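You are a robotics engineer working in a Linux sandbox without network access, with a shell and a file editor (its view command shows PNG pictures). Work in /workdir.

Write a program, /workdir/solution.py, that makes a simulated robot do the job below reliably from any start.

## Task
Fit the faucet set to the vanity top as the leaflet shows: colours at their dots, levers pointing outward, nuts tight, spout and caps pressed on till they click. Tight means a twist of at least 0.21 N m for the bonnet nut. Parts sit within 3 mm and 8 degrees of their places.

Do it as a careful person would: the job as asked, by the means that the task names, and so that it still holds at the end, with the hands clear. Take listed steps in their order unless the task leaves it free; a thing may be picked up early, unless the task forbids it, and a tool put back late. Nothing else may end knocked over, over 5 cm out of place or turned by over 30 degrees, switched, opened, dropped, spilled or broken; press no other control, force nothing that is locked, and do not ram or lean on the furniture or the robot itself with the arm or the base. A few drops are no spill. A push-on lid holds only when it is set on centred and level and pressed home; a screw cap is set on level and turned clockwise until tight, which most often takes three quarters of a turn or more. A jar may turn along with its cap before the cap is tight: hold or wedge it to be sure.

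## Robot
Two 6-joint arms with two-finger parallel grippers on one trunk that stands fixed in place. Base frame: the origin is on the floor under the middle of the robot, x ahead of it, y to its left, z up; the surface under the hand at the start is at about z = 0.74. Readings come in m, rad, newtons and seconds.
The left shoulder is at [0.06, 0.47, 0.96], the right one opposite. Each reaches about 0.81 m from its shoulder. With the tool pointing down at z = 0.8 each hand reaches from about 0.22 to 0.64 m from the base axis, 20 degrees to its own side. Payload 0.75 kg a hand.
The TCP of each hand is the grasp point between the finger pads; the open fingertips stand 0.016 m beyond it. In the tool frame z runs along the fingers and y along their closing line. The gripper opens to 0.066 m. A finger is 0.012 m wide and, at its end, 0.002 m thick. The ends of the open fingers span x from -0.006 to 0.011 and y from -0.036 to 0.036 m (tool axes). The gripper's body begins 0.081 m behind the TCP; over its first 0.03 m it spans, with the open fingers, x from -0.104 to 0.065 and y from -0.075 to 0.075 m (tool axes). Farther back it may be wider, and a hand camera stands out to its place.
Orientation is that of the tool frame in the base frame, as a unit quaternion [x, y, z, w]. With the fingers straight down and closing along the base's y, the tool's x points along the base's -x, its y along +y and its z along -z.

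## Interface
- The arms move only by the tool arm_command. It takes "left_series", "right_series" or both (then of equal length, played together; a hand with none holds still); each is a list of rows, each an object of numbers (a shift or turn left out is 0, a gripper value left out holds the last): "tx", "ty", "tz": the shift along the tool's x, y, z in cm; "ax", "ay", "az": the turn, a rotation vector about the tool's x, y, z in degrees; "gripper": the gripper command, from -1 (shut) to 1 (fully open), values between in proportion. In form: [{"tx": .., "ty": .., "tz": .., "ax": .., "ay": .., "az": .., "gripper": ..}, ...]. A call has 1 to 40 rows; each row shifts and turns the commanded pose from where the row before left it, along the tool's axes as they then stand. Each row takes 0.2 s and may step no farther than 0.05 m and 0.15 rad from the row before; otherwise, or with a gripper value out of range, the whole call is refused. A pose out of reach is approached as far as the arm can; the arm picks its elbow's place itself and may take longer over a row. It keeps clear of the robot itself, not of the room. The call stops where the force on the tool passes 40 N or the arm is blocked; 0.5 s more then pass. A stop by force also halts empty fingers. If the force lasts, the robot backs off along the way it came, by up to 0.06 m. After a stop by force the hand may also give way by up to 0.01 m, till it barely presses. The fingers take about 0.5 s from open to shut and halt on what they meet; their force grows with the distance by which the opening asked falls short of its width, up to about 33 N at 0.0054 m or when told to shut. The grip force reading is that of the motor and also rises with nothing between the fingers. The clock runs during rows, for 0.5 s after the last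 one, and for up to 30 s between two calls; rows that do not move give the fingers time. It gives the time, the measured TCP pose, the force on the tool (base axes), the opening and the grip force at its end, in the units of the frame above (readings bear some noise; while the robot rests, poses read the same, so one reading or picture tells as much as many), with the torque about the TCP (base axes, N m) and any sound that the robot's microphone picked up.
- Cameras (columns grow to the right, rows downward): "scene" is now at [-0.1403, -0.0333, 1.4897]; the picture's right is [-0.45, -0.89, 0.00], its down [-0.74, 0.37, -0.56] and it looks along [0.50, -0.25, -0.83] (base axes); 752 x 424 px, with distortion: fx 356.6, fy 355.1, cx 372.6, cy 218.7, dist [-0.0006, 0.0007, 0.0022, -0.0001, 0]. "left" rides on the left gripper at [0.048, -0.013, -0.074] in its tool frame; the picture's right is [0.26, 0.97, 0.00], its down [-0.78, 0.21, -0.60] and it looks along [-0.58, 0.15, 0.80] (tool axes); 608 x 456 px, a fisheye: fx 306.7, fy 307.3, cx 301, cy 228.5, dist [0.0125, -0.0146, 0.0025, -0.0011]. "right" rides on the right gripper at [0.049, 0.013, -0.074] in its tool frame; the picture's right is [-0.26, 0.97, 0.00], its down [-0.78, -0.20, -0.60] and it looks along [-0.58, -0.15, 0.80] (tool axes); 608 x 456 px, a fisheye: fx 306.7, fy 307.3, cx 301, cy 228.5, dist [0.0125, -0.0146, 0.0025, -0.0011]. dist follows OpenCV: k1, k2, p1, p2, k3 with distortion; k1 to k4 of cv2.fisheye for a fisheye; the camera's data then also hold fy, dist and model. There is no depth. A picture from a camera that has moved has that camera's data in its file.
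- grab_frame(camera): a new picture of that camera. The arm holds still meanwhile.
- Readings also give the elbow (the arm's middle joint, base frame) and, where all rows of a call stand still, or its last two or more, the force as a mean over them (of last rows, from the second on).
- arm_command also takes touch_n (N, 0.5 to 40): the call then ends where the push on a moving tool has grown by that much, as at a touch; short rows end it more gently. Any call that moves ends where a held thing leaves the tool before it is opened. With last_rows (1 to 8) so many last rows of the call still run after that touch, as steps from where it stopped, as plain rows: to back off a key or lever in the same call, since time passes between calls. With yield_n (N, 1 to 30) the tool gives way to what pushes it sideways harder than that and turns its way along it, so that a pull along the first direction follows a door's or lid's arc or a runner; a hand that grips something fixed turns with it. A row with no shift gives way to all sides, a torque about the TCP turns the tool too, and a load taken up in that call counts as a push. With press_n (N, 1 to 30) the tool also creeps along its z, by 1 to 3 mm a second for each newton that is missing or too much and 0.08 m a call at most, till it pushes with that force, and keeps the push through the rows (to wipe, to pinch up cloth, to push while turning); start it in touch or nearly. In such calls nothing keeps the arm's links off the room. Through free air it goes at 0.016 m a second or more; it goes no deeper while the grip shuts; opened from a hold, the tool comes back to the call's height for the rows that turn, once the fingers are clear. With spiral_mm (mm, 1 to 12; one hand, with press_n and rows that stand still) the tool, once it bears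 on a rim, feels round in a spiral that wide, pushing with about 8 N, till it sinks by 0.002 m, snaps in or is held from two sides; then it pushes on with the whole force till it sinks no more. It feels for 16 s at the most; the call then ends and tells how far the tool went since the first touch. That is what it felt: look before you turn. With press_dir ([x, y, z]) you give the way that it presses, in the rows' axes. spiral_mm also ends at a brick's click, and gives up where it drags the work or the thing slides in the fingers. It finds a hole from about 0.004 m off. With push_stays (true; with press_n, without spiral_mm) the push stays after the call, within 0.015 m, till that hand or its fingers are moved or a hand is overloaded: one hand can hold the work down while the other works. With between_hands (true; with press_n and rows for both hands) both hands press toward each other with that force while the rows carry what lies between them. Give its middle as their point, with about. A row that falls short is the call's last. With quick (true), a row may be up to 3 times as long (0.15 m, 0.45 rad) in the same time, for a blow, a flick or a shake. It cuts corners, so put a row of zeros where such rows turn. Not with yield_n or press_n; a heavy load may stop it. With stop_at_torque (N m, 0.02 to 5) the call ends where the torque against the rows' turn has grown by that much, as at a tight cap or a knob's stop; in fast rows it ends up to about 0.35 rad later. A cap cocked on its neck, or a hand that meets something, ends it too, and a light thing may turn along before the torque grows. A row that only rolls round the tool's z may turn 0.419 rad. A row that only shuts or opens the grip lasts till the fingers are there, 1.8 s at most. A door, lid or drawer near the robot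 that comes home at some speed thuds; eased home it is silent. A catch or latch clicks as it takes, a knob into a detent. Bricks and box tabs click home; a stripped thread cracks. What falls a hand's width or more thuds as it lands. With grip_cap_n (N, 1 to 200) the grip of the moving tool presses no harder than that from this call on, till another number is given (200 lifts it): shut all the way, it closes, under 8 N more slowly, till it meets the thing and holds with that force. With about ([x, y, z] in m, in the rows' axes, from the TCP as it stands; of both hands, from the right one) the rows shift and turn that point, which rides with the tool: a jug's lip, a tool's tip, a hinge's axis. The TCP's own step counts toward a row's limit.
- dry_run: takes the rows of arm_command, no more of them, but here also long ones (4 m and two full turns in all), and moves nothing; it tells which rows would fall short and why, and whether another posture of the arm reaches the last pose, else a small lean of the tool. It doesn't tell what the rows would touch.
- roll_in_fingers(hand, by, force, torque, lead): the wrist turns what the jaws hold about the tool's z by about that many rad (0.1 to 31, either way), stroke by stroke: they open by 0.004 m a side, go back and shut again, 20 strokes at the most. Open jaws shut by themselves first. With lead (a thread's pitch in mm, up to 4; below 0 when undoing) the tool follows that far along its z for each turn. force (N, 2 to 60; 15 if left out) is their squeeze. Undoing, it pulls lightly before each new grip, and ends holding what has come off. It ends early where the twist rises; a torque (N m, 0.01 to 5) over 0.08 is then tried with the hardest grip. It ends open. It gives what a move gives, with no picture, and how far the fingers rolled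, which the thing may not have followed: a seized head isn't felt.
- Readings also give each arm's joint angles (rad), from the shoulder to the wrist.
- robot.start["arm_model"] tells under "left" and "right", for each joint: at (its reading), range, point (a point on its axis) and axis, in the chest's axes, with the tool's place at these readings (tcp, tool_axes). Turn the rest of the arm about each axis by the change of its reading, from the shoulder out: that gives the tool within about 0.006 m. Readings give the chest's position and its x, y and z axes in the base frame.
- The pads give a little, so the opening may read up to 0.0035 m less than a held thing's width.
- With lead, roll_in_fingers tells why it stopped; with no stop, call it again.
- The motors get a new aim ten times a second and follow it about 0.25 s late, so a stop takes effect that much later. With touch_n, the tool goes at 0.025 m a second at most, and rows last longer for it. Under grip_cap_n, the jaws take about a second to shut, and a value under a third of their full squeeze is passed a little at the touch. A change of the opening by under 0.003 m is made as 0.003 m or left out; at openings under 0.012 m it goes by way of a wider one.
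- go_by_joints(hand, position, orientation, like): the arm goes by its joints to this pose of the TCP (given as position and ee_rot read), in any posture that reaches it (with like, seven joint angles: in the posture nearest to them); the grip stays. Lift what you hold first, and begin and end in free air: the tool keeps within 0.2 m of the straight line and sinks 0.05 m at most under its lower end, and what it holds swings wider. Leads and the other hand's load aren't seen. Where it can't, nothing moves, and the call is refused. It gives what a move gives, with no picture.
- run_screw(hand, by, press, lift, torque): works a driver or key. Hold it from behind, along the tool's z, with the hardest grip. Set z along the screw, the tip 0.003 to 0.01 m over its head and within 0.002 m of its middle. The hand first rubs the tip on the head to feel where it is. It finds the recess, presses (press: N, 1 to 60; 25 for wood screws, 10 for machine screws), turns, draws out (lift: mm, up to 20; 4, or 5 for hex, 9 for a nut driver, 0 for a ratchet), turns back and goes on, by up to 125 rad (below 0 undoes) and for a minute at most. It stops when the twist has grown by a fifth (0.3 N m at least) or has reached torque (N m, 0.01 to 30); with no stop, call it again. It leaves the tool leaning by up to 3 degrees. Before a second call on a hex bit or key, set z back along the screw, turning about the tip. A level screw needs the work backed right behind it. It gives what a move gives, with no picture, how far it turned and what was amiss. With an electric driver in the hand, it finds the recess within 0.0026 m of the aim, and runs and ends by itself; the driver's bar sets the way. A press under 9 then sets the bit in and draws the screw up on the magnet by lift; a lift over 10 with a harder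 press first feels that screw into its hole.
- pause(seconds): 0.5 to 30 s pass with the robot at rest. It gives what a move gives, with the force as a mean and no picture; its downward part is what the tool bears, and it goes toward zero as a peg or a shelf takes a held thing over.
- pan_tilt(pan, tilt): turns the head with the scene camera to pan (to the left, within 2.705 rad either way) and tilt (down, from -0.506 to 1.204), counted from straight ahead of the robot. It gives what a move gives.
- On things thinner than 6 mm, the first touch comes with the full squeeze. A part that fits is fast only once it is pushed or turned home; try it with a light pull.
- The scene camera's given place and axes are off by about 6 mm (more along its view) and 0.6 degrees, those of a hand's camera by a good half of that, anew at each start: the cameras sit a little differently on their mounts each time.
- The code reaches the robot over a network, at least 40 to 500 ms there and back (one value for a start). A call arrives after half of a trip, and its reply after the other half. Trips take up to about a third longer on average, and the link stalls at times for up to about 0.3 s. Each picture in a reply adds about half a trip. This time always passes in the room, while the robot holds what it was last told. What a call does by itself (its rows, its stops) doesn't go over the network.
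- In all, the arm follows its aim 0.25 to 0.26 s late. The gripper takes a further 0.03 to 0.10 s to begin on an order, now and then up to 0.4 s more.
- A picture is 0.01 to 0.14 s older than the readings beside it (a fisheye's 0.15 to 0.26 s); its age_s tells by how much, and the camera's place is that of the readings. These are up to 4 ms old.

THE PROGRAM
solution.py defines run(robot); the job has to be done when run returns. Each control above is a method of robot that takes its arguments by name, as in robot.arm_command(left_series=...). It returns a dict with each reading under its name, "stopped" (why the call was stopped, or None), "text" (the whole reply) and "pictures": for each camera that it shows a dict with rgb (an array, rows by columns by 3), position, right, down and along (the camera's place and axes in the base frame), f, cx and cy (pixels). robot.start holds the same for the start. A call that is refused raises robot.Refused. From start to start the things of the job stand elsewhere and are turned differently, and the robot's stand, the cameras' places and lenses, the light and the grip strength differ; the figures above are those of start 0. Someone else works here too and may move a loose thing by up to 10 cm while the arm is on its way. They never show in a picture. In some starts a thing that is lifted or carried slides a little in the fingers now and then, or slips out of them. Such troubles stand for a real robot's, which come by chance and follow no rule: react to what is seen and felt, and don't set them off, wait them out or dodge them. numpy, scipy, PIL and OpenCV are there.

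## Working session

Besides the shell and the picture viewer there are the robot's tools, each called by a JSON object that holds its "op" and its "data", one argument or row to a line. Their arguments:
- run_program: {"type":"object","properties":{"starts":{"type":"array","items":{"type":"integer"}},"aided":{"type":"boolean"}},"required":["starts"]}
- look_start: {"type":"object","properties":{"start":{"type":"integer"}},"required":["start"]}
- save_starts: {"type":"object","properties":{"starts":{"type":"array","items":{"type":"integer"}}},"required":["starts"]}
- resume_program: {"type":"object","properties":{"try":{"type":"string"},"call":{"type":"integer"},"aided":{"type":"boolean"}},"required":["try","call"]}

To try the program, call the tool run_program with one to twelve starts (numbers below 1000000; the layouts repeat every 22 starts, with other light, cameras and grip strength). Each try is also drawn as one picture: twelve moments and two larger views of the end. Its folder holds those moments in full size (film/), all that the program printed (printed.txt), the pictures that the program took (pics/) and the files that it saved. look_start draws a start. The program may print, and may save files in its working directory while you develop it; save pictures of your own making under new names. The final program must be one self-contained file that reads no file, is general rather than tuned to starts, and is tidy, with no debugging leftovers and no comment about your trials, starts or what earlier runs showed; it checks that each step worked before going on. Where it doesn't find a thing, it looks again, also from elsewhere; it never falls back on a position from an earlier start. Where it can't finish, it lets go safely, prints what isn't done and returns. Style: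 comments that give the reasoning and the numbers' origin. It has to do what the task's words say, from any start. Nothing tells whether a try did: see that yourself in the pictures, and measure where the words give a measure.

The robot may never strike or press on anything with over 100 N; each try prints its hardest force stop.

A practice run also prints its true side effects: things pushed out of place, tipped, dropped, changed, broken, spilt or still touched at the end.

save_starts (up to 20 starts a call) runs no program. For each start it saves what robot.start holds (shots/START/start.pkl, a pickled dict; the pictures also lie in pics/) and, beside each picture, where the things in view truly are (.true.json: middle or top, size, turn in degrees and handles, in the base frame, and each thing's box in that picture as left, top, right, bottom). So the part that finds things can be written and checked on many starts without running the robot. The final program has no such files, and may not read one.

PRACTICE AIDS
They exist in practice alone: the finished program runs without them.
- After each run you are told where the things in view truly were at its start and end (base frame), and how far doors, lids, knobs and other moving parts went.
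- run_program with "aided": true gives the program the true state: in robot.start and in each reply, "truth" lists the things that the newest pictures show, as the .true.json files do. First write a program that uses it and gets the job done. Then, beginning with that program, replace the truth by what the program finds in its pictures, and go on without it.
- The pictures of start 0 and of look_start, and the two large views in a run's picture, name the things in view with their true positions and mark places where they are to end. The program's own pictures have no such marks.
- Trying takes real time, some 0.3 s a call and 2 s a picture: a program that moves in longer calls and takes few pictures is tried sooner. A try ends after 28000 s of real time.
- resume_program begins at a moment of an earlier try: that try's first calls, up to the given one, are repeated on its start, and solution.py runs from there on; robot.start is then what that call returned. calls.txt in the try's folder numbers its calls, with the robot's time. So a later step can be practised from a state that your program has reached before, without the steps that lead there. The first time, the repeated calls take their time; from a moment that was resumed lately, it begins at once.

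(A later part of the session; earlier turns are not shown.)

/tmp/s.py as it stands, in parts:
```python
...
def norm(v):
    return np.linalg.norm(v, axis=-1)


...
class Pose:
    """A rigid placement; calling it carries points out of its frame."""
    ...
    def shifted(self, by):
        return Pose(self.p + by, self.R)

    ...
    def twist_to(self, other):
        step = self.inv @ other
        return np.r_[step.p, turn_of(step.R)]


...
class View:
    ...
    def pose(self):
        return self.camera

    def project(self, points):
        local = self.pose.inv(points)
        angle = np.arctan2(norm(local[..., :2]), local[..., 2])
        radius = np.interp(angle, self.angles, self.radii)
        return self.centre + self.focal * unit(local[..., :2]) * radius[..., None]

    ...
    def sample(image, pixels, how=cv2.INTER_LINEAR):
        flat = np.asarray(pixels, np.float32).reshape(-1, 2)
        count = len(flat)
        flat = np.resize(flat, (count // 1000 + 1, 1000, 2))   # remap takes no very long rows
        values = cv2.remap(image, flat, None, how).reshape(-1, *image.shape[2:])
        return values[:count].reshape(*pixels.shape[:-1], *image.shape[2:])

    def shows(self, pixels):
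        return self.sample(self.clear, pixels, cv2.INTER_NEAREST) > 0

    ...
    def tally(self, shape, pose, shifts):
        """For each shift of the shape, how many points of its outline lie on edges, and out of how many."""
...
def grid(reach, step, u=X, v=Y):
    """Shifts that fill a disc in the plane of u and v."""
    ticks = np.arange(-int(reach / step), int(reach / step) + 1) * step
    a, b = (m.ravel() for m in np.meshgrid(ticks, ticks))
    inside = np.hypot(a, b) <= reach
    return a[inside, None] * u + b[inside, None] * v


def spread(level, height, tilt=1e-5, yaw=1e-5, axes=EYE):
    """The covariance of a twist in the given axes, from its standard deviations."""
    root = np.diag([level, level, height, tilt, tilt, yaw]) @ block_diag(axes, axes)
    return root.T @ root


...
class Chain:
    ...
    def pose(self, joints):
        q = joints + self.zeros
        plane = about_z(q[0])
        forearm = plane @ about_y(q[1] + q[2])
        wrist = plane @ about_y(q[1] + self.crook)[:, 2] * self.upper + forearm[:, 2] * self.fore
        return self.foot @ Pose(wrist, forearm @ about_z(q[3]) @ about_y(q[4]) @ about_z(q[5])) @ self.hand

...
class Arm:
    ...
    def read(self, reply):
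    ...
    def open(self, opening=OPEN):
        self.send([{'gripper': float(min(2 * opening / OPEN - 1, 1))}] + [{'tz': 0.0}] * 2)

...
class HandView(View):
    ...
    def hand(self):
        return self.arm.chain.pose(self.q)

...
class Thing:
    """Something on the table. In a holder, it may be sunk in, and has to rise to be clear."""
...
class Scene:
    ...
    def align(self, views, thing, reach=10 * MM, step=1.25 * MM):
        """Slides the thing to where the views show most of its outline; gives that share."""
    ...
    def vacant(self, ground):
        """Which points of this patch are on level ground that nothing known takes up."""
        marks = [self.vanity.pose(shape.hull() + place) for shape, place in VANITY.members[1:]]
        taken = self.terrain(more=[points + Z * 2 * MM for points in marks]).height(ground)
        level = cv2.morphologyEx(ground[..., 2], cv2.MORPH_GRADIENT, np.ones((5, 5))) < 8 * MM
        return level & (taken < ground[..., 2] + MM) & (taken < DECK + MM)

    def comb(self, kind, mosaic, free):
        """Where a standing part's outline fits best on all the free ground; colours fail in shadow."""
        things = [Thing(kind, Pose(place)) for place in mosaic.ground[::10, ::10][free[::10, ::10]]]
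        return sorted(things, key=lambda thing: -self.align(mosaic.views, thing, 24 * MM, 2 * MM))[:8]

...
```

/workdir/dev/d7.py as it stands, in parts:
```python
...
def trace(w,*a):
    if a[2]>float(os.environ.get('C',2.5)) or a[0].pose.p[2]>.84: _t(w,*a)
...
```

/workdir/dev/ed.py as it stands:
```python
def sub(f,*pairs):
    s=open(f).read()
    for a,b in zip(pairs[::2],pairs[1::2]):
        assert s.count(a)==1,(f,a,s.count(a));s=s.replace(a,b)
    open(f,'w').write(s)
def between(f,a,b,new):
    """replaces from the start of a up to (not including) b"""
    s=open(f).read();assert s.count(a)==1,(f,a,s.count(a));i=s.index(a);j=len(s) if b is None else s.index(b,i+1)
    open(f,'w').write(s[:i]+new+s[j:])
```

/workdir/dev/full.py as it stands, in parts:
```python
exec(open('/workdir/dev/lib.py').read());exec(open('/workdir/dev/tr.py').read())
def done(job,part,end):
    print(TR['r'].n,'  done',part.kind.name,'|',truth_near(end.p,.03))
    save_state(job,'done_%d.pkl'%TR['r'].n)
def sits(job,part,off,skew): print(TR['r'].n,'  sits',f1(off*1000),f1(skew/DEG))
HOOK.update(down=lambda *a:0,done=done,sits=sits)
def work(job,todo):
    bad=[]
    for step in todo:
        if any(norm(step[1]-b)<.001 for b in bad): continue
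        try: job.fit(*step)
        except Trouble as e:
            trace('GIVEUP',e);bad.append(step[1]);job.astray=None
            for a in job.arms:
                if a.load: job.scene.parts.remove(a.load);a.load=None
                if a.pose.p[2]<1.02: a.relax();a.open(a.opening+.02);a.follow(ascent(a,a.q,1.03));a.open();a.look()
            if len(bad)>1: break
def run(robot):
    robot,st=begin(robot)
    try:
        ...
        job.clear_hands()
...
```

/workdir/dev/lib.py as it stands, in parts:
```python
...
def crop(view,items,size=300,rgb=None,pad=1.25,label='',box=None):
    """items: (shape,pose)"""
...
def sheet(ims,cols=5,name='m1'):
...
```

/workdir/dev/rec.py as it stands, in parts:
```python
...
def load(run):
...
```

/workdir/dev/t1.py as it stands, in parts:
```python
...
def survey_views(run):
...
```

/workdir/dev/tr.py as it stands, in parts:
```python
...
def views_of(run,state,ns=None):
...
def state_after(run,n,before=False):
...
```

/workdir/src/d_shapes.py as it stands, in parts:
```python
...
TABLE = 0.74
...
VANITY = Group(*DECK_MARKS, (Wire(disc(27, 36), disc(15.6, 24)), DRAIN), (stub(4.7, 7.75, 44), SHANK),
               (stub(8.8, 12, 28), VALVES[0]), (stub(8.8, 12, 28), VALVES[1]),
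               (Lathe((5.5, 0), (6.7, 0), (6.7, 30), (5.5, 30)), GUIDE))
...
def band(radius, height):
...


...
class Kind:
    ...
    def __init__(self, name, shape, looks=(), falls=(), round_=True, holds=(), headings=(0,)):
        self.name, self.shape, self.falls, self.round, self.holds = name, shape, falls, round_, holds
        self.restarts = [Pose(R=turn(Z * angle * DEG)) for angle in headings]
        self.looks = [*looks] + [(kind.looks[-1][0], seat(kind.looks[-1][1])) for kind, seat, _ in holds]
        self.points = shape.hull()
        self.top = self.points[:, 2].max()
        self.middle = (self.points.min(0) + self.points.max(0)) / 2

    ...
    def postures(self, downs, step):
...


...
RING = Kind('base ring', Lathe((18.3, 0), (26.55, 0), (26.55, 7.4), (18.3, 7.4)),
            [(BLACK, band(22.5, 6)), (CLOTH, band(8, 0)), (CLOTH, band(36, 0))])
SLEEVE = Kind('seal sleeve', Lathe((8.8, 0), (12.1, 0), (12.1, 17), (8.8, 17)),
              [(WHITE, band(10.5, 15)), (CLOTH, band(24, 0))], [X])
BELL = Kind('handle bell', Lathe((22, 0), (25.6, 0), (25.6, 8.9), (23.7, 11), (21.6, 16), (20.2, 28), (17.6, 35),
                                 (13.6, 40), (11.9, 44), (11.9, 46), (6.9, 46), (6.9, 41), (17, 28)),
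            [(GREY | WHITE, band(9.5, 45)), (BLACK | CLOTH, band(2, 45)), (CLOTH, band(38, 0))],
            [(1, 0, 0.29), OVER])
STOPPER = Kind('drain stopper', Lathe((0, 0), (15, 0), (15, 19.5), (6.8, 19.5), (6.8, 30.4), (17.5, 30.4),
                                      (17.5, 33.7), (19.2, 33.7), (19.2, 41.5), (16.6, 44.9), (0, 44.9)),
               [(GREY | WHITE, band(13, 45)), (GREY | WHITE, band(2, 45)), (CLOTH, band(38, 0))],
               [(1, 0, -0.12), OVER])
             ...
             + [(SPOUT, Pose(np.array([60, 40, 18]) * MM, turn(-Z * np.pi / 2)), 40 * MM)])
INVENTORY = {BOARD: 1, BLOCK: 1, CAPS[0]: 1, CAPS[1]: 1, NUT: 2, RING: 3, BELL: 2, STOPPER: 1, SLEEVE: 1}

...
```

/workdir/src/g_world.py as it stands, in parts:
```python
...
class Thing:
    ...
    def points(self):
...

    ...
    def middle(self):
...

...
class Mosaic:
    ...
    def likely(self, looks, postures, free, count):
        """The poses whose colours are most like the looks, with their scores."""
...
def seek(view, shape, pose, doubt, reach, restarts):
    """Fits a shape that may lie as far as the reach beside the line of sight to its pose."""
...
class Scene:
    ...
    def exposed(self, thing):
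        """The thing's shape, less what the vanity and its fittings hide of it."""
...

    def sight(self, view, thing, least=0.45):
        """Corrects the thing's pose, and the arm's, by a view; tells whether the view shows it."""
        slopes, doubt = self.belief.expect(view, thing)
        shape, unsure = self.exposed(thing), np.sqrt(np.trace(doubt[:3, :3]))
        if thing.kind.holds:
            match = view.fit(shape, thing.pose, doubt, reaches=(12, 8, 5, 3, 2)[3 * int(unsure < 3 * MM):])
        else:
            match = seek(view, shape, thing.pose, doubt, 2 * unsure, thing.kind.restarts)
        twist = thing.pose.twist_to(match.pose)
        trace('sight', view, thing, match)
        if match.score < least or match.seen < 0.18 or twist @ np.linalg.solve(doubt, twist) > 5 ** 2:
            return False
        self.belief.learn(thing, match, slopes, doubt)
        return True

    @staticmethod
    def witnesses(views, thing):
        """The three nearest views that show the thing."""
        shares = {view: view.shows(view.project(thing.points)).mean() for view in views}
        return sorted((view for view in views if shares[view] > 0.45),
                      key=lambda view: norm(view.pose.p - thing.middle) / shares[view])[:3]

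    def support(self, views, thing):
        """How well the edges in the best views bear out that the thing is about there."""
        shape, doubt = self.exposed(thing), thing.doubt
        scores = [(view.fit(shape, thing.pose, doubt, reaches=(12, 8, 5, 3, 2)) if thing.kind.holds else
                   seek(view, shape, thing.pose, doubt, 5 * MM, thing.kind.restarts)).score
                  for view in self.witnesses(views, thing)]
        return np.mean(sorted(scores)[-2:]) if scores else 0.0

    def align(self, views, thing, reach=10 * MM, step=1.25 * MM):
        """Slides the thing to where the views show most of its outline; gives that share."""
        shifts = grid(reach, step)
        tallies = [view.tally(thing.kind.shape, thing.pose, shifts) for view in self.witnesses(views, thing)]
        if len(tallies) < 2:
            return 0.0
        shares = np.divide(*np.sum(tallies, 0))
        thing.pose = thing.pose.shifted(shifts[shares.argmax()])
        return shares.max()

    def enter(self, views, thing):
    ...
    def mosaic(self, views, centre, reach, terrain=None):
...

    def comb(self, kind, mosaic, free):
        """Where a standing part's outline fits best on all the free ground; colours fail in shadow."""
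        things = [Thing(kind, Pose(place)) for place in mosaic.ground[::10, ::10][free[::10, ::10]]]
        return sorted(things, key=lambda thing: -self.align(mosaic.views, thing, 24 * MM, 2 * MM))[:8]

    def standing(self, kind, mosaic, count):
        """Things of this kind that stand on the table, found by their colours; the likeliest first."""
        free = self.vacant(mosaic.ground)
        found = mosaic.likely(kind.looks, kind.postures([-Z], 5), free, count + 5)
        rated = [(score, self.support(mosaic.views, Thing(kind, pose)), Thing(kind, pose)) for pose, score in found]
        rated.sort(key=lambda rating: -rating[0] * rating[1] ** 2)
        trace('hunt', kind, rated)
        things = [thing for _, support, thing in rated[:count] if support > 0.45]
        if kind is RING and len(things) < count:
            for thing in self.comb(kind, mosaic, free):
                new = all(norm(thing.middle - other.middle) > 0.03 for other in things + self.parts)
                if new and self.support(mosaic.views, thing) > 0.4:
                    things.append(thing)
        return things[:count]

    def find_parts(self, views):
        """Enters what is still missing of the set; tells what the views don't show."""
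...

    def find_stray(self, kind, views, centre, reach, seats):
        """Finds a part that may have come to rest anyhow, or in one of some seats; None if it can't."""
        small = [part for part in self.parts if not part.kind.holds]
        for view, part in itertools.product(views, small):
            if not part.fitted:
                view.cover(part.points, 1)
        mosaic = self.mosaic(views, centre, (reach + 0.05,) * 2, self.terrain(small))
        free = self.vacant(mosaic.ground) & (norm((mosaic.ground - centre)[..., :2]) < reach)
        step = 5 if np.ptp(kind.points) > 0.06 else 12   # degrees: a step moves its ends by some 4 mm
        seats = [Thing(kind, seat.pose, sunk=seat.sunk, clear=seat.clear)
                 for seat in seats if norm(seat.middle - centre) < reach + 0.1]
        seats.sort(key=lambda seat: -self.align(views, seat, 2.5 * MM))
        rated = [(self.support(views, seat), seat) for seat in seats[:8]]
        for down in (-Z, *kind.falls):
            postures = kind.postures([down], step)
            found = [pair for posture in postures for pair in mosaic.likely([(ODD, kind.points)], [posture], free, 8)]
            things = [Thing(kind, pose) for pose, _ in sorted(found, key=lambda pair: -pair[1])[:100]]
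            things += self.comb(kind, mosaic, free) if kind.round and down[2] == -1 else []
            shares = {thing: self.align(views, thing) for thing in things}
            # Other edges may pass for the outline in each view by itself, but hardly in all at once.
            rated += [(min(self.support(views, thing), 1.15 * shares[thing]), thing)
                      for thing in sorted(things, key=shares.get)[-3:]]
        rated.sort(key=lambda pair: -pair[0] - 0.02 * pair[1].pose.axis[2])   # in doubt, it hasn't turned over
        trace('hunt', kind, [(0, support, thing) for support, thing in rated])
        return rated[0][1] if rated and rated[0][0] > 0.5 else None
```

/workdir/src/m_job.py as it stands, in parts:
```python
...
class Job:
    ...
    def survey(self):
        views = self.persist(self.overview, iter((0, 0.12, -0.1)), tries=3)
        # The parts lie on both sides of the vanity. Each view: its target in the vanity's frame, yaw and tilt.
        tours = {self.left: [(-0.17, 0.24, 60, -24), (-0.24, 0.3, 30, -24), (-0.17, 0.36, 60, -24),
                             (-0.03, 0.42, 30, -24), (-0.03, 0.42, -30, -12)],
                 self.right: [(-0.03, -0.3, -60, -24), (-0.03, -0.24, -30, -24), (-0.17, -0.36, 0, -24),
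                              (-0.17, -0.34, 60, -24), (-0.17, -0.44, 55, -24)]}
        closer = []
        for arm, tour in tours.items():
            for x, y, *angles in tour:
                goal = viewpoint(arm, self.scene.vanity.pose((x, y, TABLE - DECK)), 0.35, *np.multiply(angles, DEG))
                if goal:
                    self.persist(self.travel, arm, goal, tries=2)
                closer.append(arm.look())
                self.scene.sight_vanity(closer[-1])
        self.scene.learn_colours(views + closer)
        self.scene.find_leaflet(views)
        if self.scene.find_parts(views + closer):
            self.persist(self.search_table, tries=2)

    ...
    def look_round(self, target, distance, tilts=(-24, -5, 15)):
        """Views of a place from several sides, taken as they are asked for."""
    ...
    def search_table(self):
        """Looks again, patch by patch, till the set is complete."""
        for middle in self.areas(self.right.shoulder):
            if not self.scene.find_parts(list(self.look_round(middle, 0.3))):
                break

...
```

```bash
cd /workdir; cat > /tmp/e.py <<'EOF'
exec(open('dev/ed.py').read())
sub('src/g_world.py','''    def sight(self, view, thing, least=0.45):
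''','''    def credit(self, view, kind, pose):
        """How much a score counts. The black ring has faint edges, but its colour vouches for it."""
        if kind is not RING:
            return 1.0
        shade = view.sample(view.rgb, view.project(pose(band(22.5, 7)))) / self.whites[view.arm]
        return 1.4 * (np.percentile(shade, 70) < 0.45)

    def sight(self, view, thing, least=0.45):
''','''        twist = thing.pose.twist_to(match.pose)
        trace('sight', view, thing, match)
        if match.score < least or match.seen''','''        twist, score = thing.pose.twist_to(match.pose), match.score * self.credit(view, thing.kind, match.pose)
        trace('sight', view, thing, match)
        if score < least or match.seen''','''        shape, doubt = self.exposed(thing), thing.doubt
        scores = [(view.fit(shape, thing.pose, doubt, reaches=(12, 8, 5, 3, 2)) if thing.kind.holds else
                   seek(view, shape, thing.pose, doubt, 5 * MM, thing.kind.restarts)).score
                  for view in self.witnesses(views, thing)]
''','''        shape, doubt, scores = self.exposed(thing), thing.doubt, []
        for view in self.witnesses(views, thing):
            match = (view.fit(shape, thing.pose, doubt, reaches=(12, 8, 5, 3, 2)) if thing.kind.holds else
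                     seek(view, shape, thing.pose, doubt, 5 * MM, thing.kind.restarts))
            scores.append(match.score * self.credit(view, thing.kind, match.pose))
''','''        shifts = grid(reach, step)
        tallies = [view.tally(thing.kind.shape, thing.pose, shifts) for view in self.witnesses(views, thing)]
        if len(tallies) < 2:
            return 0.0
        shares = np.divide(*np.sum(tallies, 0))
        thing.pose = thing.pose.shifted(shifts[shares.argmax()])
        return shares.max()
''','''        shifts, views = grid(reach, step), self.witnesses(views, thing)
        if len(views) < 2:
            return 0.0
        shares = np.divide(*np.sum([view.tally(thing.kind.shape, thing.pose, shifts) for view in views], 0))
        thing.pose = thing.pose.shifted(shifts[shares.argmax()])
        return shares.max() * max(self.credit(view, thing.kind, thing.pose) for view in views)
''','''self.support(mosaic.views, thing) > 0.4:''','''self.support(mosaic.views, thing) > 0.45:''',
'''        rated = [(self.support(views, seat), seat) for seat in seats[:8]]
''','''        rated = [(self.support(views, seat), seat) for seat in seats[:8]]
        known = np.array([part.middle for part in small] + [self.vanity.pose(place) for _, place in VANITY.members])
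''','''            # Other edges may pass''','''            things = [thing for thing in things if norm((known - thing.middle)[:, :2]).min() > 10 * MM]
            # Other edges may pass''')
sub('src/d_shapes.py','NUT: 2, RING: 3, BELL: 2, STOPPER: 1, SLEEVE: 1}','NUT: 2, SLEEVE: 1, BELL: 2, STOPPER: 1, RING: 3}')
EOF
python3 /tmp/e.py
cat > dev/t3.py <<'EOF'
exec(open('/workdir/dev/full.py').read())
import re as _re
out=[]
for f in sorted(glob.glob('/workdir/runs/02[6-9]_*/out.txt')+glob.glob('/workdir/runs/030_*/out.txt')):
    run=f.split('/')[-2];ns=[(int(m[1]),float(m[2])) for m in _re.finditer(r'(\d+) +sight base ring ([\d.]+)',open(f).read()) if float(m[2])>.33]
    if not ns: continue
    L=rec.load(run);job,V=views_of(run,state_after(run,ns[-1][0]),[n for n,_ in ns])
    for n,sc in ns:
        v=V[n];T=[t for t in L[n][2].get('truth',[]) if t['name']=='base ring']
        if not T: continue
        t=min(T,key=lambda t:norm(np.array(t['centre'])-v.hand.p));p=np.array(t['centre']);p[2]=TABLE if p[2]<.78 else job.scene.vanity.pose.p[2]
        a=seek(v,RING.shape,Pose(p),spread(8*MM,.6*MM,.8*DEG),14*MM,[Pose()])
        sh=v.sample(v.rgb,v.project(a.pose(band(22.5,7))))/job.scene.whites[v.arm]
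        out.append((np.percentile(sh,70),run,n,a.score,p[2]))
out.sort()
for o in out[-14:]: print(o)
print(len(out),np.percentile([o[0] for o in out],[10,50,90]))
EOF
python3 dev/t3.py
```

```text
(np.float64(0.5736443381180223), '030_start64', 817, np.float64(0.22220460461534705), np.float64(0.8250000036922334))
(np.float64(0.5736443381180223), '030_start64', 817, np.float64(0.22220460461534705), np.float64(0.8250000036922334))
(np.float64(0.6133508451347647), '030_start64', 777, np.float64(0.2451705314958833), np.float64(0.8250000036922334))
(np.float64(0.6133508451347647), '030_start64', 777, np.float64(0.2451705314958833), np.float64(0.8250000036922334))
(np.float64(0.6133508451347647), '030_start64', 777, np.float64(0.2451705314958833), np.float64(0.8250000036922334))
(np.float64(0.6227671451355662), '030_start64', 829, np.float64(0.26093238460483925), np.float64(0.8250000036922334))
(np.float64(0.6227671451355662), '030_start64', 829, np.float64(0.26093238460483925), np.float64(0.8250000036922334))
(np.float64(0.6227671451355662), '030_start64', 829, np.float64(0.26093238460483925), np.float64(0.8250000036922334))
(np.float64(0.653387551794058), '030_start64', 751, np.float64(0.237725026114157), np.float64(0.8250000036922334))
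(np.float64(0.653387551794058), '030_start64', 751, np.float64(0.237725026114157), np.float64(0.8250000036922334))
(np.float64(0.653387551794058), '030_start64', 751, np.float64(0.237725026114157), np.float64(0.8250000036922334))
(np.float64(0.840939499355341), '028_start19', 613, np.float64(0.3488418607623529), np.float64(0.74))
(np.float64(0.8516499057196731), '028_start11', 563, np.float64(0.4738915918356474), np.float64(0.74))
(np.float64(0.9821371610845295), '030_start64', 644, np.float64(0.054350751094146166), np.float64(0.8250000036922334))
397 [0.18 0.21 0.31]
```

```bash
cd /workdir; sed -i 's/out.append((np.percentile(sh,70),run,n,a.score,p\[2\]))/if run!="030_start64": out.append((np.percentile(sh,70),run,n,a.score,p[2],crop(v,[(RING.shape,a.pose)],250,pad=1.6,label="%s %d %.2f %.2f"%(run,n,np.percentile(sh,70),np.median(sh)))))/; s/^for o in out\[-14:\].*/sheet([o[-1] for o in out[-10:]],5)/' dev/t3.py; python3 dev/t3.py
```

```text
Traceback (most recent call last):
  File "/workdir/dev/t3.py", line 15, in <module>
    out.sort()
    ~~~~~~~~^^
ValueError: The truth value of an array with more than one element is ambiguous. Use a.any() or a.all()
```

```bash
cd /workdir; sed -i 's/^out.sort()/out.sort(key=lambda o:o[0])/' dev/t3.py; python3 dev/t3.py
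```

```text
366 [0.18 0.21 0.3 ]
```

View /workdir/pics/m1.png

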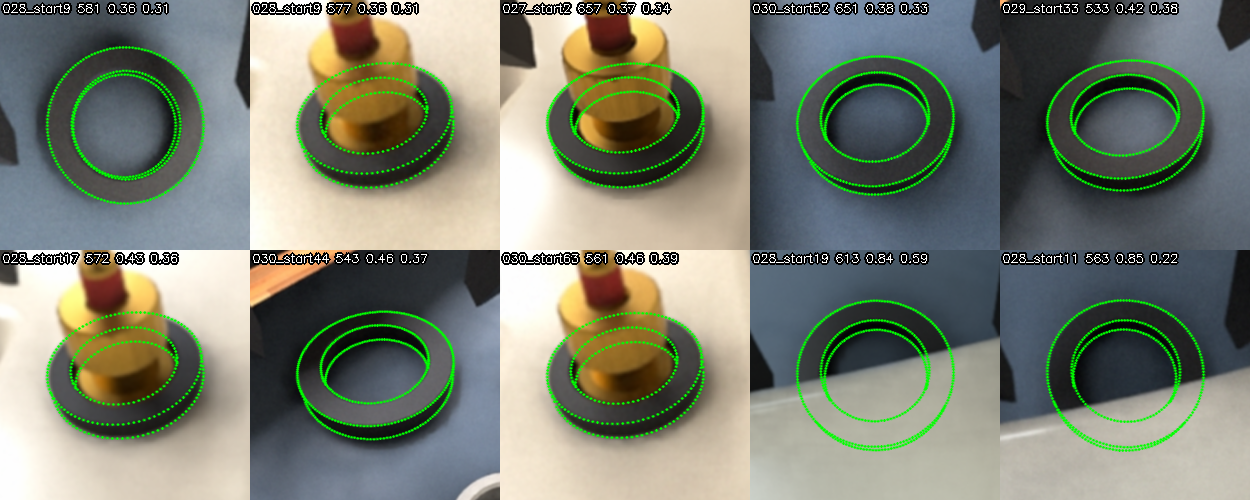

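```bash
cd /workdir; cat > /tmp/e.py <<'EOF'
exec(open('dev/ed.py').read())
sub('src/g_world.py','''        if kind is not RING:
            return 1.0
        shade = view.sample(view.rgb, view.project(pose(band(22.5, 7)))) / self.whites[view.arm]
        return 1.4 * (np.percentile(shade, 70) < 0.45)
''','''        shade = np.median(view.sample(view.rgb, view.project(pose(band(22.5, 7)))) / self.whites[view.arm])
        return 1.4 if kind is RING and shade < 0.45 else 1.0
''')
EOF
python3 /tmp/e.py
cat > dev/t4.py <<'EOF'
__name__='x';exec(open('/workdir/dev/t1.py').read())
H={}
def trace(w,*a):
    if w=='hunt': H[a[0].name]=[(r[0],r[1]) for r in a[1]]
runs=[os.path.basename(r) for a in sys.argv[1:] for r in sorted(glob.glob(f'/workdir/runs/{a}*'))]
for run in runs:
    try: job,views,T=survey_views(run)
    except Exception as e: print(run,'ERR',e);continue
    sc=job.scene;miss=sc.find_parts(views);bad=[]
    for p in sc.parts:
        if p.kind in INVENTORY and not p.kind.holds:
            d=min([norm(np.array(t['centre'][:2])-p.middle[:2]) for t in T if t['name'].split()[-1]==p.kind.name.split()[-1]]+[9])
            if d>.016: bad.append((p.kind.name,f0(p.middle*1000)))
    print(run,'MISSING' if miss else '',*miss,'BAD' if bad else '',*bad,*['%s %.2f|%.2f'%(k.name.split()[-1][:4],min(r[1] for r in H[k.name][:c]),max([r[1] for r in H[k.name][c:]]+[0])) for k,c in INVENTORY.items() if not k.holds],flush=True)
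EOF
(python3 dev/t4.py 030 027 026 > /tmp/a.txt &  python3 dev/t4.py 029 028 > /tmp/b.txt; wait); cat /tmp/a.txt /tmp/b.txt
```

```text
030_start44   cap 0.61|0.00 cap 0.64|0.00 nut 0.73|0.26 slee 0.86|0.21 bell 0.75|0.21 stop 0.71|0.35 ring 0.75|0.30
030_start46   cap 0.69|0.00 cap 0.68|0.00 nut 0.80|0.26 slee 0.81|0.22 bell 0.71|0.23 stop 0.61|0.24 ring 0.84|0.20
030_start47   cap 0.74|0.00 cap 0.63|0.00 nut 0.84|0.31 slee 0.86|0.13 bell 0.69|0.18 stop 0.69|0.23 ring 1.08|0.17
030_start48   cap 0.77|0.00 cap 0.61|0.25 nut 0.74|0.27 slee 0.89|0.16 bell 0.70|0.18 stop 0.49|0.26 ring 0.92|0.26
030_start49   cap 0.68|0.00 cap 0.68|0.43 nut 0.82|0.22 slee 0.85|0.19 bell 0.68|0.25 stop 0.58|0.27 ring 0.88|0.18
030_start51   cap 0.77|0.00 cap 0.61|0.34 nut 0.77|0.22 slee 0.66|0.25 bell 0.68|0.24 stop 0.71|0.32 ring 0.93|0.22
030_start52   cap 0.68|0.00 cap 0.61|0.00 nut 0.76|0.30 slee 0.92|0.40 bell 0.62|0.12 stop 0.67|0.20 ring 0.55|0.24
030_start58   cap 0.64|0.00 cap 0.60|0.38 nut 0.84|0.27 slee 0.80|0.32 bell 0.71|0.17 stop 0.70|0.29 ring 1.03|0.23
030_start59   cap 0.74|0.24 cap 0.65|0.00 nut 0.74|0.23 slee 0.71|0.25 bell 0.74|0.18 stop 0.60|0.29 ring 1.00|0.25
030_start62   cap 0.61|0.00 cap 0.60|0.00 nut 0.78|0.21 slee 0.80|0.33 bell 0.66|0.36 stop 0.61|0.23 ring 0.95|0.24
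030_start63   cap 0.65|0.39 cap 0.60|0.00 nut 0.79|0.22 slee 0.80|0.26 bell 0.64|0.22 stop 0.60|0.32 ring 0.97|0.27
030_start64   cap 0.67|0.00 cap 0.62|0.00 nut 0.76|0.35 slee 0.87|0.26 bell 0.79|0.18 stop 0.51|0.29 ring 0.27|0.23
027_start2   cap 0.72|0.00 cap 0.64|0.50 nut 0.79|0.30 slee 0.81|0.18 bell 0.72|0.27 stop 0.65|0.30 ring 1.00|0.24
027_start5   cap 0.67|0.00 cap 0.64|0.40 nut 0.80|0.22 slee 0.78|0.23 bell 0.74|0.47 stop 0.67|0.42 ring 1.01|0.15
027_start7   cap 0.76|0.00 cap 0.62|0.33 nut 0.75|0.24 slee 0.68|0.23 bell 0.69|0.33 stop 0.70|0.35 ring 0.83|0.21
027_start8   cap 0.71|0.00 cap 0.67|0.00 nut 0.79|0.27 slee 0.91|0.25 bell 0.70|0.16 stop 0.75|0.25 ring 0.91|0.26
026_start0   cap 0.60|0.00 cap 0.62|0.00 nut 0.73|0.26 slee 0.86|0.23 bell 0.70|0.18 stop 0.67|0.32 ring 0.84|0.21
026_start2   cap 0.73|0.00 cap 0.66|0.47 nut 0.80|0.26 slee 0.83|0.17 bell 0.71|0.28 stop 0.65|0.29 ring 1.00|0.21
029_start22   cap 0.60|0.00 cap 0.64|0.00 nut 0.74|0.20 slee 0.86|0.31 bell 0.71|0.17 stop 0.68|0.29 ring 0.79|0.22
029_start23   cap 0.65|0.00 cap 0.66|0.29 nut 0.84|0.24 slee 0.81|0.33 bell 0.73|0.15 stop 0.71|0.31 ring 1.06|0.26
029_start25   cap 0.75|0.00 cap 0.63|0.00 nut 0.85|0.24 slee 0.88|0.22 bell 0.73|0.30 stop 0.69|0.24 ring 1.08|0.19
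029_start26 MISSING drain stopper  cap 0.77|0.00 cap 0.61|0.00 nut 0.73|0.32 slee 0.86|0.13 bell 0.70|0.18 stop 0.41|0.33 ring 0.99|0.29
029_start28   cap 0.58|0.00 cap 0.60|0.00 nut 0.78|0.25 slee 0.91|0.36 bell 0.71|0.17 stop 0.58|0.28 ring 0.97|0.20
029_start29   cap 0.77|0.00 cap 0.62|0.38 nut 0.78|0.22 slee 0.80|0.32 bell 0.74|0.22 stop 0.73|0.33 ring 1.01|0.26
029_start30   cap 0.71|0.00 cap 0.60|0.00 nut 0.80|0.35 slee 0.91|0.27 bell 0.70|0.47 stop 0.69|0.27 ring 0.91|0.25
029_start32   cap 0.62|0.00 cap 0.69|0.00 nut 0.78|0.27 slee 0.86|0.40 bell 0.70|0.16 stop 0.64|0.31 ring 0.97|0.23
029_start33   cap 0.68|0.00 cap 0.67|0.00 nut 0.78|0.30 slee 0.91|0.15 bell 0.65|0.13 stop 0.62|0.30 ring 0.71|0.27
029_start35   cap 0.65|0.00 cap 0.65|0.00 nut 0.78|0.24 slee 0.85|0.29 bell 0.72|0.22 stop 0.63|0.48 ring 1.04|0.27
029_start38   cap 0.66|0.53 cap 0.69|0.00 nut 0.76|0.25 slee 0.91|0.26 bell 0.76|0.20 stop 0.63|0.27 ring 1.08|0.20
029_start42   cap 0.64|0.00 cap 0.59|0.00 nut 0.78|0.32 slee 0.89|0.24 bell 0.73|0.11 stop 0.55|0.29 ring 0.24|0.24
028_start11   cap 0.65|0.00 cap 0.72|0.00 nut 0.77|0.28 slee 0.92|0.17 bell 0.69|0.16 stop 0.57|0.28 ring 0.63|0.26
028_start12   cap 0.79|0.00 cap 0.63|0.00 nut 0.78|0.31 slee 0.79|0.49 bell 0.73|0.27 stop 0.73|0.28 ring 0.97|0.28
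028_start14   cap 0.64|0.00 cap 0.60|0.00 nut 0.84|0.25 slee 0.75|0.28 bell 0.74|0.11 stop 0.69|0.29 ring 1.00|0.24
028_start17   cap 0.70|0.00 cap 0.69|0.00 nut 0.78|0.35 slee 0.70|0.18 bell 0.71|0.21 stop 0.66|0.28 ring 1.04|0.31
028_start19   cap 0.73|0.00 cap 0.63|0.00 nut 0.80|0.22 slee 0.84|0.26 bell 0.69|0.19 stop 0.55|0.29 ring 1.01|0.27
028_start20 MISSING base ring  cap 0.64|0.00 cap 0.59|0.00 nut 0.75|0.31 slee 0.88|0.25 bell 0.72|0.16 stop 0.52|0.23 ring 0.23|0.22
028_start21   cap 0.65|0.00 cap 0.65|0.00 nut 0.83|0.28 slee 0.89|0.40 bell 0.74|0.13 stop 0.64|0.28 ring 1.05|0.20
028_start9   cap 0.64|0.00 cap 0.63|0.00 nut 0.75|0.22 slee 0.88|0.33 bell 0.64|0.48 stop 0.55|0.24 ring 0.92|0.19
```

```bash
cd /workdir; cat > dev/t5.py <<'EOF'
__name__='x';exec(open('/workdir/dev/t1.py').read())
ims=[]
for run,kind,p in (('028_start20',RING,(.213,-.030)),('029_start26',STOPPER,None),('030_start64',STOPPER,None)):
    job,views,T=survey_views(run);sc=job.scene
    print([(t['name'],t['centre']) for t in T if kind.name==t['name']])
    p=p or [t['centre'][:2] for t in T if kind.name==t['name']][0]
    th=Thing(kind,Pose((*p,TABLE)));print(sc.align(views,th),th.pose.p, sc.support(views,th))
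    W=sc.witnesses(views,th)
    for i,v in enumerate(views):
        s=v.shows(v.project(th.points)).mean()
        if s>.4:
            m=seek(v,sc.exposed(th),th.pose,th.doubt,5*MM,th.kind.restarts)
            ims.append(crop(v,[(kind.shape,m.pose)],250,pad=1.6,label='%d %.2f %s sc%.2f'%(i,s,v in W,m.score)))
    if kind is RING:
        sc.find_parts(views);mo=sc.mosaic(views,sc.vanity.pose.p,(.33,.6))
        for t in sc.comb(kind,mo,sc.vacant(mo.ground)): print(f0(t.middle*1000),'%.2f %.2f'%(sc.align(views,t),sc.support(views,t)))
sheet(ims,5)
EOF
python3 dev/t5.py
```

```text
[('base ring', [0.213, -0.03, 0.744]), ('base ring', [0.293, -0.56, 0.744]), ('base ring', [0.353, 0.068, 0.744])]
0.6418996562218964 [ 0.21 -0.03  0.74] 0.6891733870604813Traceback (most recent call last):
  File "/workdir/dev/t5.py", line 15, in <module>
    sc.find_parts(views);mo=sc.mosaic(views,sc.vanity.pose.p,(.33,.6))
    ~~~~~~~~~~~~~^^^^^^^
  File "/workdir/src/g_world.py", line 346, in find_parts
    found = self.standing(kind, mosaic, count) if count else []
            ~~~~~~~~~~~~~^^^^^^^^^^^^^^^^^^^^^
  File "/workdir/src/g_world.py", line 332, in standing
    trace('hunt', kind, rated)
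    ~~~~~^^^^^^^^^^^^^^^^^^^^^
  File "<string>", line 11, in trace
KeyError: 'r'
```

```bash
cd /workdir; sed -i '1a def trace(*a): pass' dev/t5.py; python3 dev/t5.py
```

```text
[('base ring', [0.213, -0.03, 0.744]), ('base ring', [0.293, -0.56, 0.744]), ('base ring', [0.353, 0.068, 0.744])]
0.6418996562218964 [ 0.21 -0.03  0.74] 0.6891733870604813
(296 -563 744) 0.92 1.01
(356 -1 744) 0.67 0.44
(352 -651 744) 0.77 0.76
(210 -31 744) 0.63 0.69
(364 -7 744) 0.67 0.44
(448 -39 744) 0.62 0.53
(530 -557 744) 0.66 0.33
(206 -533 744) 0.71 0.47
[('drain stopper', [0.471, -0.634, 0.762])]
0.758356074435532 [ 0.46 -0.64  0.74] 0.5213837930648805
[('drain stopper', [0.281, -0.671, 0.762])]
0.7764064792340702 [ 0.28 -0.67  0.74] 0.5141097138785837
```

View /workdir/pics/m1.png

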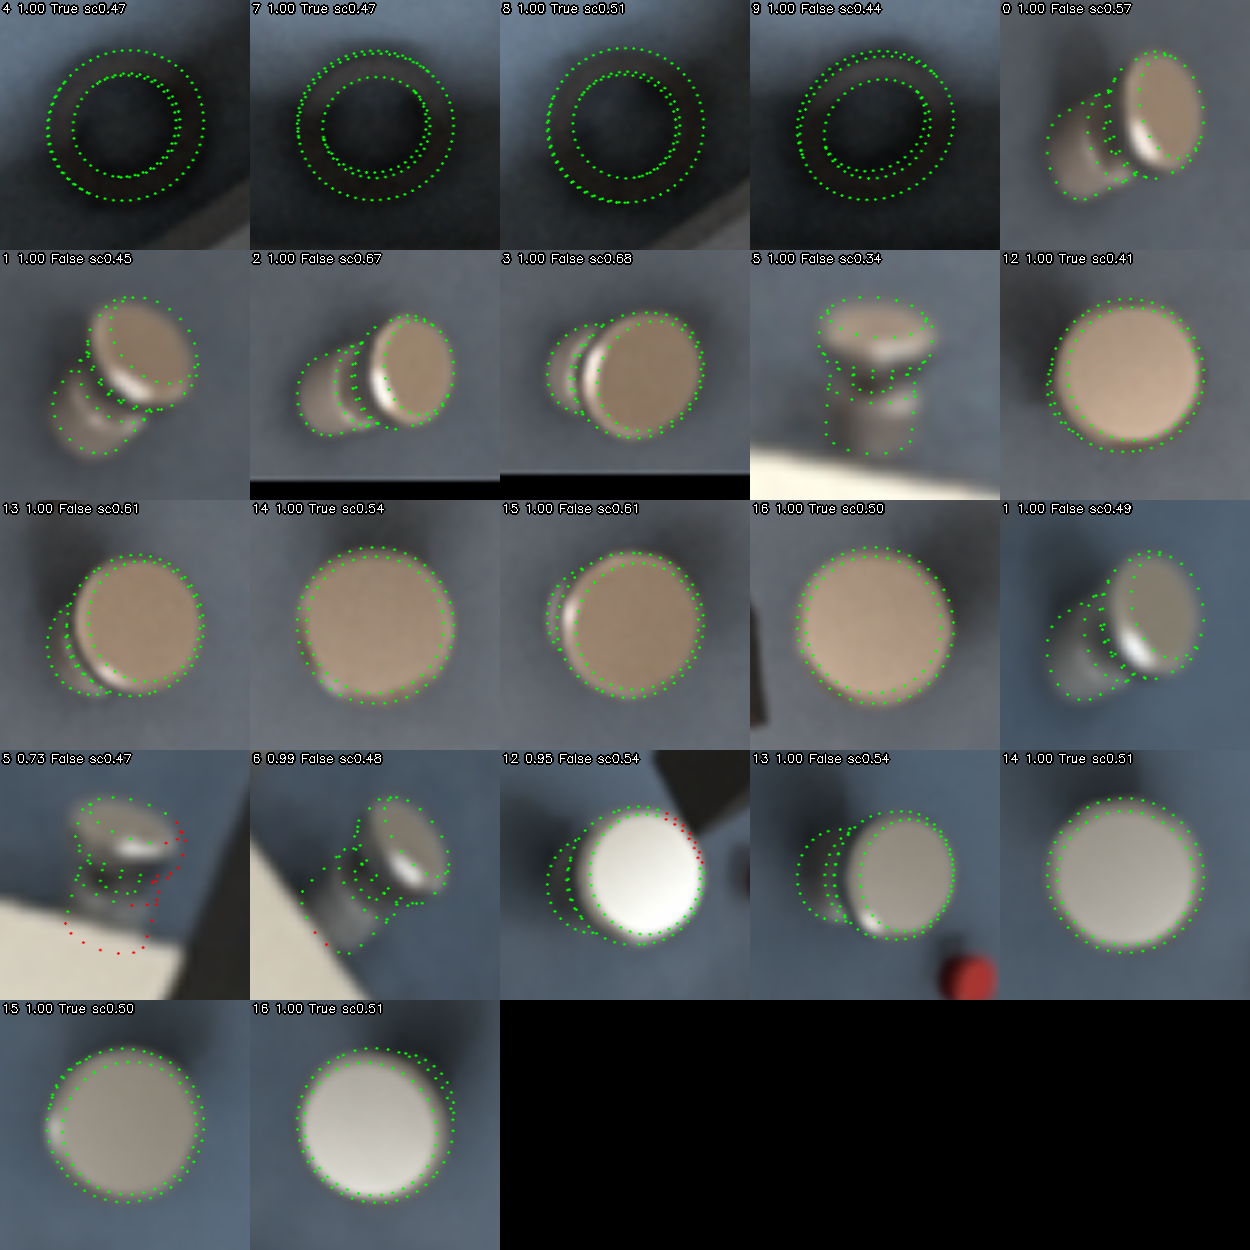

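```bash
cd /workdir; cat > /tmp/e.py <<'EOF'
exec(open('dev/ed.py').read())
sub('src/g_world.py','''    def witnesses(views, thing):
        """The three nearest views that show the thing."""''','''    def witnesses(views, thing, count=3):
        """The nearest views that show the thing."""''',''' / shares[view])[:3]''',''' / shares[view])[:count]''',
'''        for view in self.witnesses(views, thing):
            match = (''','''        for view in self.witnesses(views, thing, 5):
            match = (''',
'''        known = np.array([part.middle for part in small] + [self.vanity.pose(place) for _, place in VANITY.members])
''','',
'''            things = [thing for thing in things if norm((known - thing.middle)[:, :2]).min() > 10 * MM]
''','','''sorted(things, key=shares.get)[-3:]]''','''sorted(filter(self.apart, things), key=shares.get)[-3:]]''')
between('src/g_world.py','    def comb(','    def find_stray(','''    def apart(self, thing):
        """Whether the thing keeps clear of the known parts and marks, whose outlines may pass for its own."""
        others = [(part.middle, part.kind.radius) for part in self.parts if not part.kind.holds]
        others += [(self.vanity.pose(place), 0) for _, place in VANITY.members]
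        return all(norm(thing.middle - middle) > 0.8 * (thing.kind.radius + radius) for middle, radius in others)

    def comb(self, kind, mosaic, free):
        """Where a standing part's outline fits best on all the free ground; colours fail in shadow."""
        things = [Thing(kind, Pose(place)) for place in mosaic.ground[::10, ::10][free[::10, ::10]]]
        things.sort(key=lambda thing: -self.align(mosaic.views, thing, 24 * MM, 2 * MM))
        return list(filter(self.apart, things))[:8]

    def standing(self, kind, mosaic, count):
        """Things of this kind that stand on the table, found by their colours; the likeliest first."""
        free = self.vacant(mosaic.ground)
        found = mosaic.likely(kind.looks, kind.postures([-Z], 5), free, count + 5)
        rated = [(score, self.support(mosaic.views, Thing(kind, pose)), Thing(kind, pose)) for pose, score in found]
        rated.sort(key=lambda rating: -rating[0] * rating[1] ** 2)
        trace('hunt', kind, rated)
        yield from (thing for _, support, thing in rated[:count] if support > 0.45)
        if kind is RING:
            yield from (thing for thing in self.comb(kind, mosaic, free) if self.support(mosaic.views, thing) > 0.45)

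    def find_parts(self, views):
        """Enters what is still missing of the set; tells whether it is complete now."""
        def lack(kind):
            return INVENTORY[kind] - sum(part.kind is kind for part in self.parts)

        mosaic = self.mosaic(views, self.vanity.pose.p, (0.33, 0.6))
        for kind in INVENTORY:
            for thing in itertools.islice(filter(self.apart, self.standing(kind, mosaic, lack(kind))), lack(kind)):
                self.enter(views, thing)
                for content, seat, clear in kind.holds:
                    self.enter(views, Thing(content, thing.pose @ seat, thing, kind.top - seat.p[2] - 0.1 * MM, clear))
        return not any(map(lack, INVENTORY))

''')
sub('src/d_shapes.py','''        self.top = self.points[:, 2].max()
''','''        self.radius, self.top = self.points[:, 1:].max(0)
''')
sub('src/m_job.py','if self.scene.find_parts(views + closer):','if not self.scene.find_parts(views + closer):','if not self.scene.find_parts(list(self.look_round(middle, 0.3))):','if self.scene.find_parts(list(self.look_round(middle, 0.3))):')
sub('dev/t4.py',"miss=sc.find_parts(views)","miss=[] if sc.find_parts(views) else ['x']")
EOF
cat dev/ed.py; python3 /tmp/e.py; sed -n '/def apart/,$p' src/g_world.py | head -60 | grep -n "def "
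(python3 dev/t4.py 030 027 026 025 022 > /tmp/a.txt &  python3 dev/t4.py 029 028 024 021 > /tmp/b.txt; wait); cat /tmp/a.txt /tmp/b.txt | awk '{print $1,$2,$3,$(NF-5),$(NF-4),$(NF-3),$(NF-2),$(NF-1),$NF}' | sed 's/cap [^ ]*//' | paste - - 
```

```text
def sub(f,*pairs):
    s=open(f).read()
    for a,b in zip(pairs[::2],pairs[1::2]):
        assert s.count(a)==1,(f,a,s.count(a));s=s.replace(a,b)
    open(f,'w').write(s)
def between(f,a,b,new):
    """replaces from the start of a up to (not including) b"""
    s=open(f).read();assert s.count(a)==1,(f,a,s.count(a));i=s.index(a);j=len(s) if b is None else s.index(b,i+1)
    open(f,'w').write(s[:i]+new+s[j:])
1:    def apart(self, thing):
7:    def comb(self, kind, mosaic, free):
13:    def standing(self, kind, mosaic, count):
24:    def find_parts(self, views):
26:        def lack(kind):
37:    def find_stray(self, kind, views, centre, reach, seats):
030_start44  bell 0.77|0.21 stop 0.72|0.35 ring 0.85|0.30	030_start46  bell 0.73|0.24 stop 0.61|0.30 ring 0.90|0.23
030_start47  bell 0.73|0.22 stop 0.72|0.23 ring 1.10|0.20	030_start48  bell 0.72|0.22 stop 0.59|0.37 ring 0.92|0.26
030_start49  bell 0.68|0.31 stop 0.58|0.33 ring 0.88|0.21	030_start51  bell 0.71|0.31 stop 0.72|0.35 ring 0.98|0.24
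030_start52  bell 0.67|0.13 stop 0.67|0.24 ring 0.55|0.25	030_start58  bell 0.74|0.17 stop 0.72|0.32 ring 1.08|0.26
030_start59  bell 0.75|0.23 stop 0.60|0.33 ring 1.03|0.28	030_start62  bell 0.69|0.41 stop 0.61|0.28 ring 0.96|0.31
030_start63  bell 0.66|0.22 stop 0.60|0.32 ring 0.99|0.27	030_start64  bell 0.79|0.21 stop 0.54|0.29 ring 0.32|0.28
027_start2  bell 0.77|0.27 stop 0.65|0.32 ring 1.07|0.25	027_start5  bell 0.74|0.47 stop 0.67|0.46 ring 1.03|0.17
027_start7  bell 0.73|0.33 stop 0.70|0.38 ring 0.83|0.24	027_start8  bell 0.73|0.19 stop 0.75|0.26 ring 0.91|0.28
026_start0  bell 0.71|0.28 stop 0.69|0.34 ring 0.84|0.21	026_start2  bell 0.75|0.28 stop 0.65|0.31 ring 1.07|0.23
025_start2  bell 0.77|0.28 stop 0.65|0.29 ring 1.07|0.24	025_start5  bell 0.74|0.34 stop 0.63|0.44 ring 1.02|0.16
022_start1  bell 0.78|0.21 stop 0.73|0.37 ring 1.03|0.24	022_start10  bell 0.76|0.29 stop 0.64|0.28 ring 0.99|0.26
022_start13  bell 0.75|0.20 stop 0.59|0.45 ring 1.05|0.35	022_start15  bell 0.66|0.27 stop 0.53|0.35 ring 0.90|0.22
022_start16  bell 0.71|0.33 stop 0.61|0.29 ring 1.01|0.26	022_start3  bell 0.73|0.25 stop 0.73|0.21 ring 1.12|0.21
022_start6  bell 0.77|0.30 stop 0.63|0.35 ring 1.11|0.19	022_start8  bell 0.75|0.26 stop 0.73|0.29 ring 0.90|0.22
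029_start22  bell 0.73|0.24 stop 0.69|0.30 ring 0.84|0.24	029_start23  bell 0.77|0.15 stop 0.71|0.37 ring 1.06|0.32
029_start25  bell 0.76|0.30 stop 0.73|0.33 ring 1.12|0.20	029_start26 MISSING x bell 0.73|0.20 stop 0.41|0.34 ring 1.02|0.31
029_start28  bell 0.72|0.32 stop 0.58|0.32 ring 0.97|0.20	029_start29  bell 0.77|0.29 stop 0.73|0.33 ring 1.01|0.31
029_start30  bell 0.76|0.47 stop 0.74|0.27 ring 0.91|0.25	029_start32  bell 0.73|0.23 stop 0.64|0.31 ring 1.01|0.25
029_start33  bell 0.68|0.15 stop 0.63|0.30 ring 0.71|0.27	029_start35  bell 0.72|0.33 stop 0.63|0.49 ring 1.05|0.30
029_start38  bell 0.77|0.25 stop 0.65|0.29 ring 1.09|0.23	029_start42  bell 0.74|0.13 stop 0.55|0.29 ring 0.25|0.25
028_start11  bell 0.72|0.16 stop 0.57|0.31 ring 0.66|0.29	028_start12  bell 0.75|0.27 stop 0.73|0.29 ring 1.00|0.31
028_start14  bell 0.76|0.13 stop 0.73|0.31 ring 1.04|0.26	028_start17  bell 0.74|0.28 stop 0.69|0.36 ring 1.05|0.31
028_start19  bell 0.71|0.20 stop 0.55|0.36 ring 1.01|0.31	028_start20  bell 0.73|0.17 stop 0.52|0.27 ring 0.24|0.24
028_start21  bell 0.76|0.15 stop 0.64|0.29 ring 1.08|0.22	028_start9  bell 0.68|0.49 stop 0.55|0.28 ring 0.97|0.19
024_start2 ERR list ERR list index out of range	024_start5 ERR list ERR list index out of range
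024_start7 ERR list ERR list index out of range	024_start9 ERR list ERR list index out of range
021_start0 ERR 'Scene' 'Scene' object has no attribute 'furniture'	021_start1 ERR 'Scene' 'Scene' object has no attribute 'furniture'
021_start18 ERR 'Scene' 'Scene' object has no attribute 'furniture'	021_start4 ERR 'Scene' 'Scene' object has no attribute 'furniture'
```

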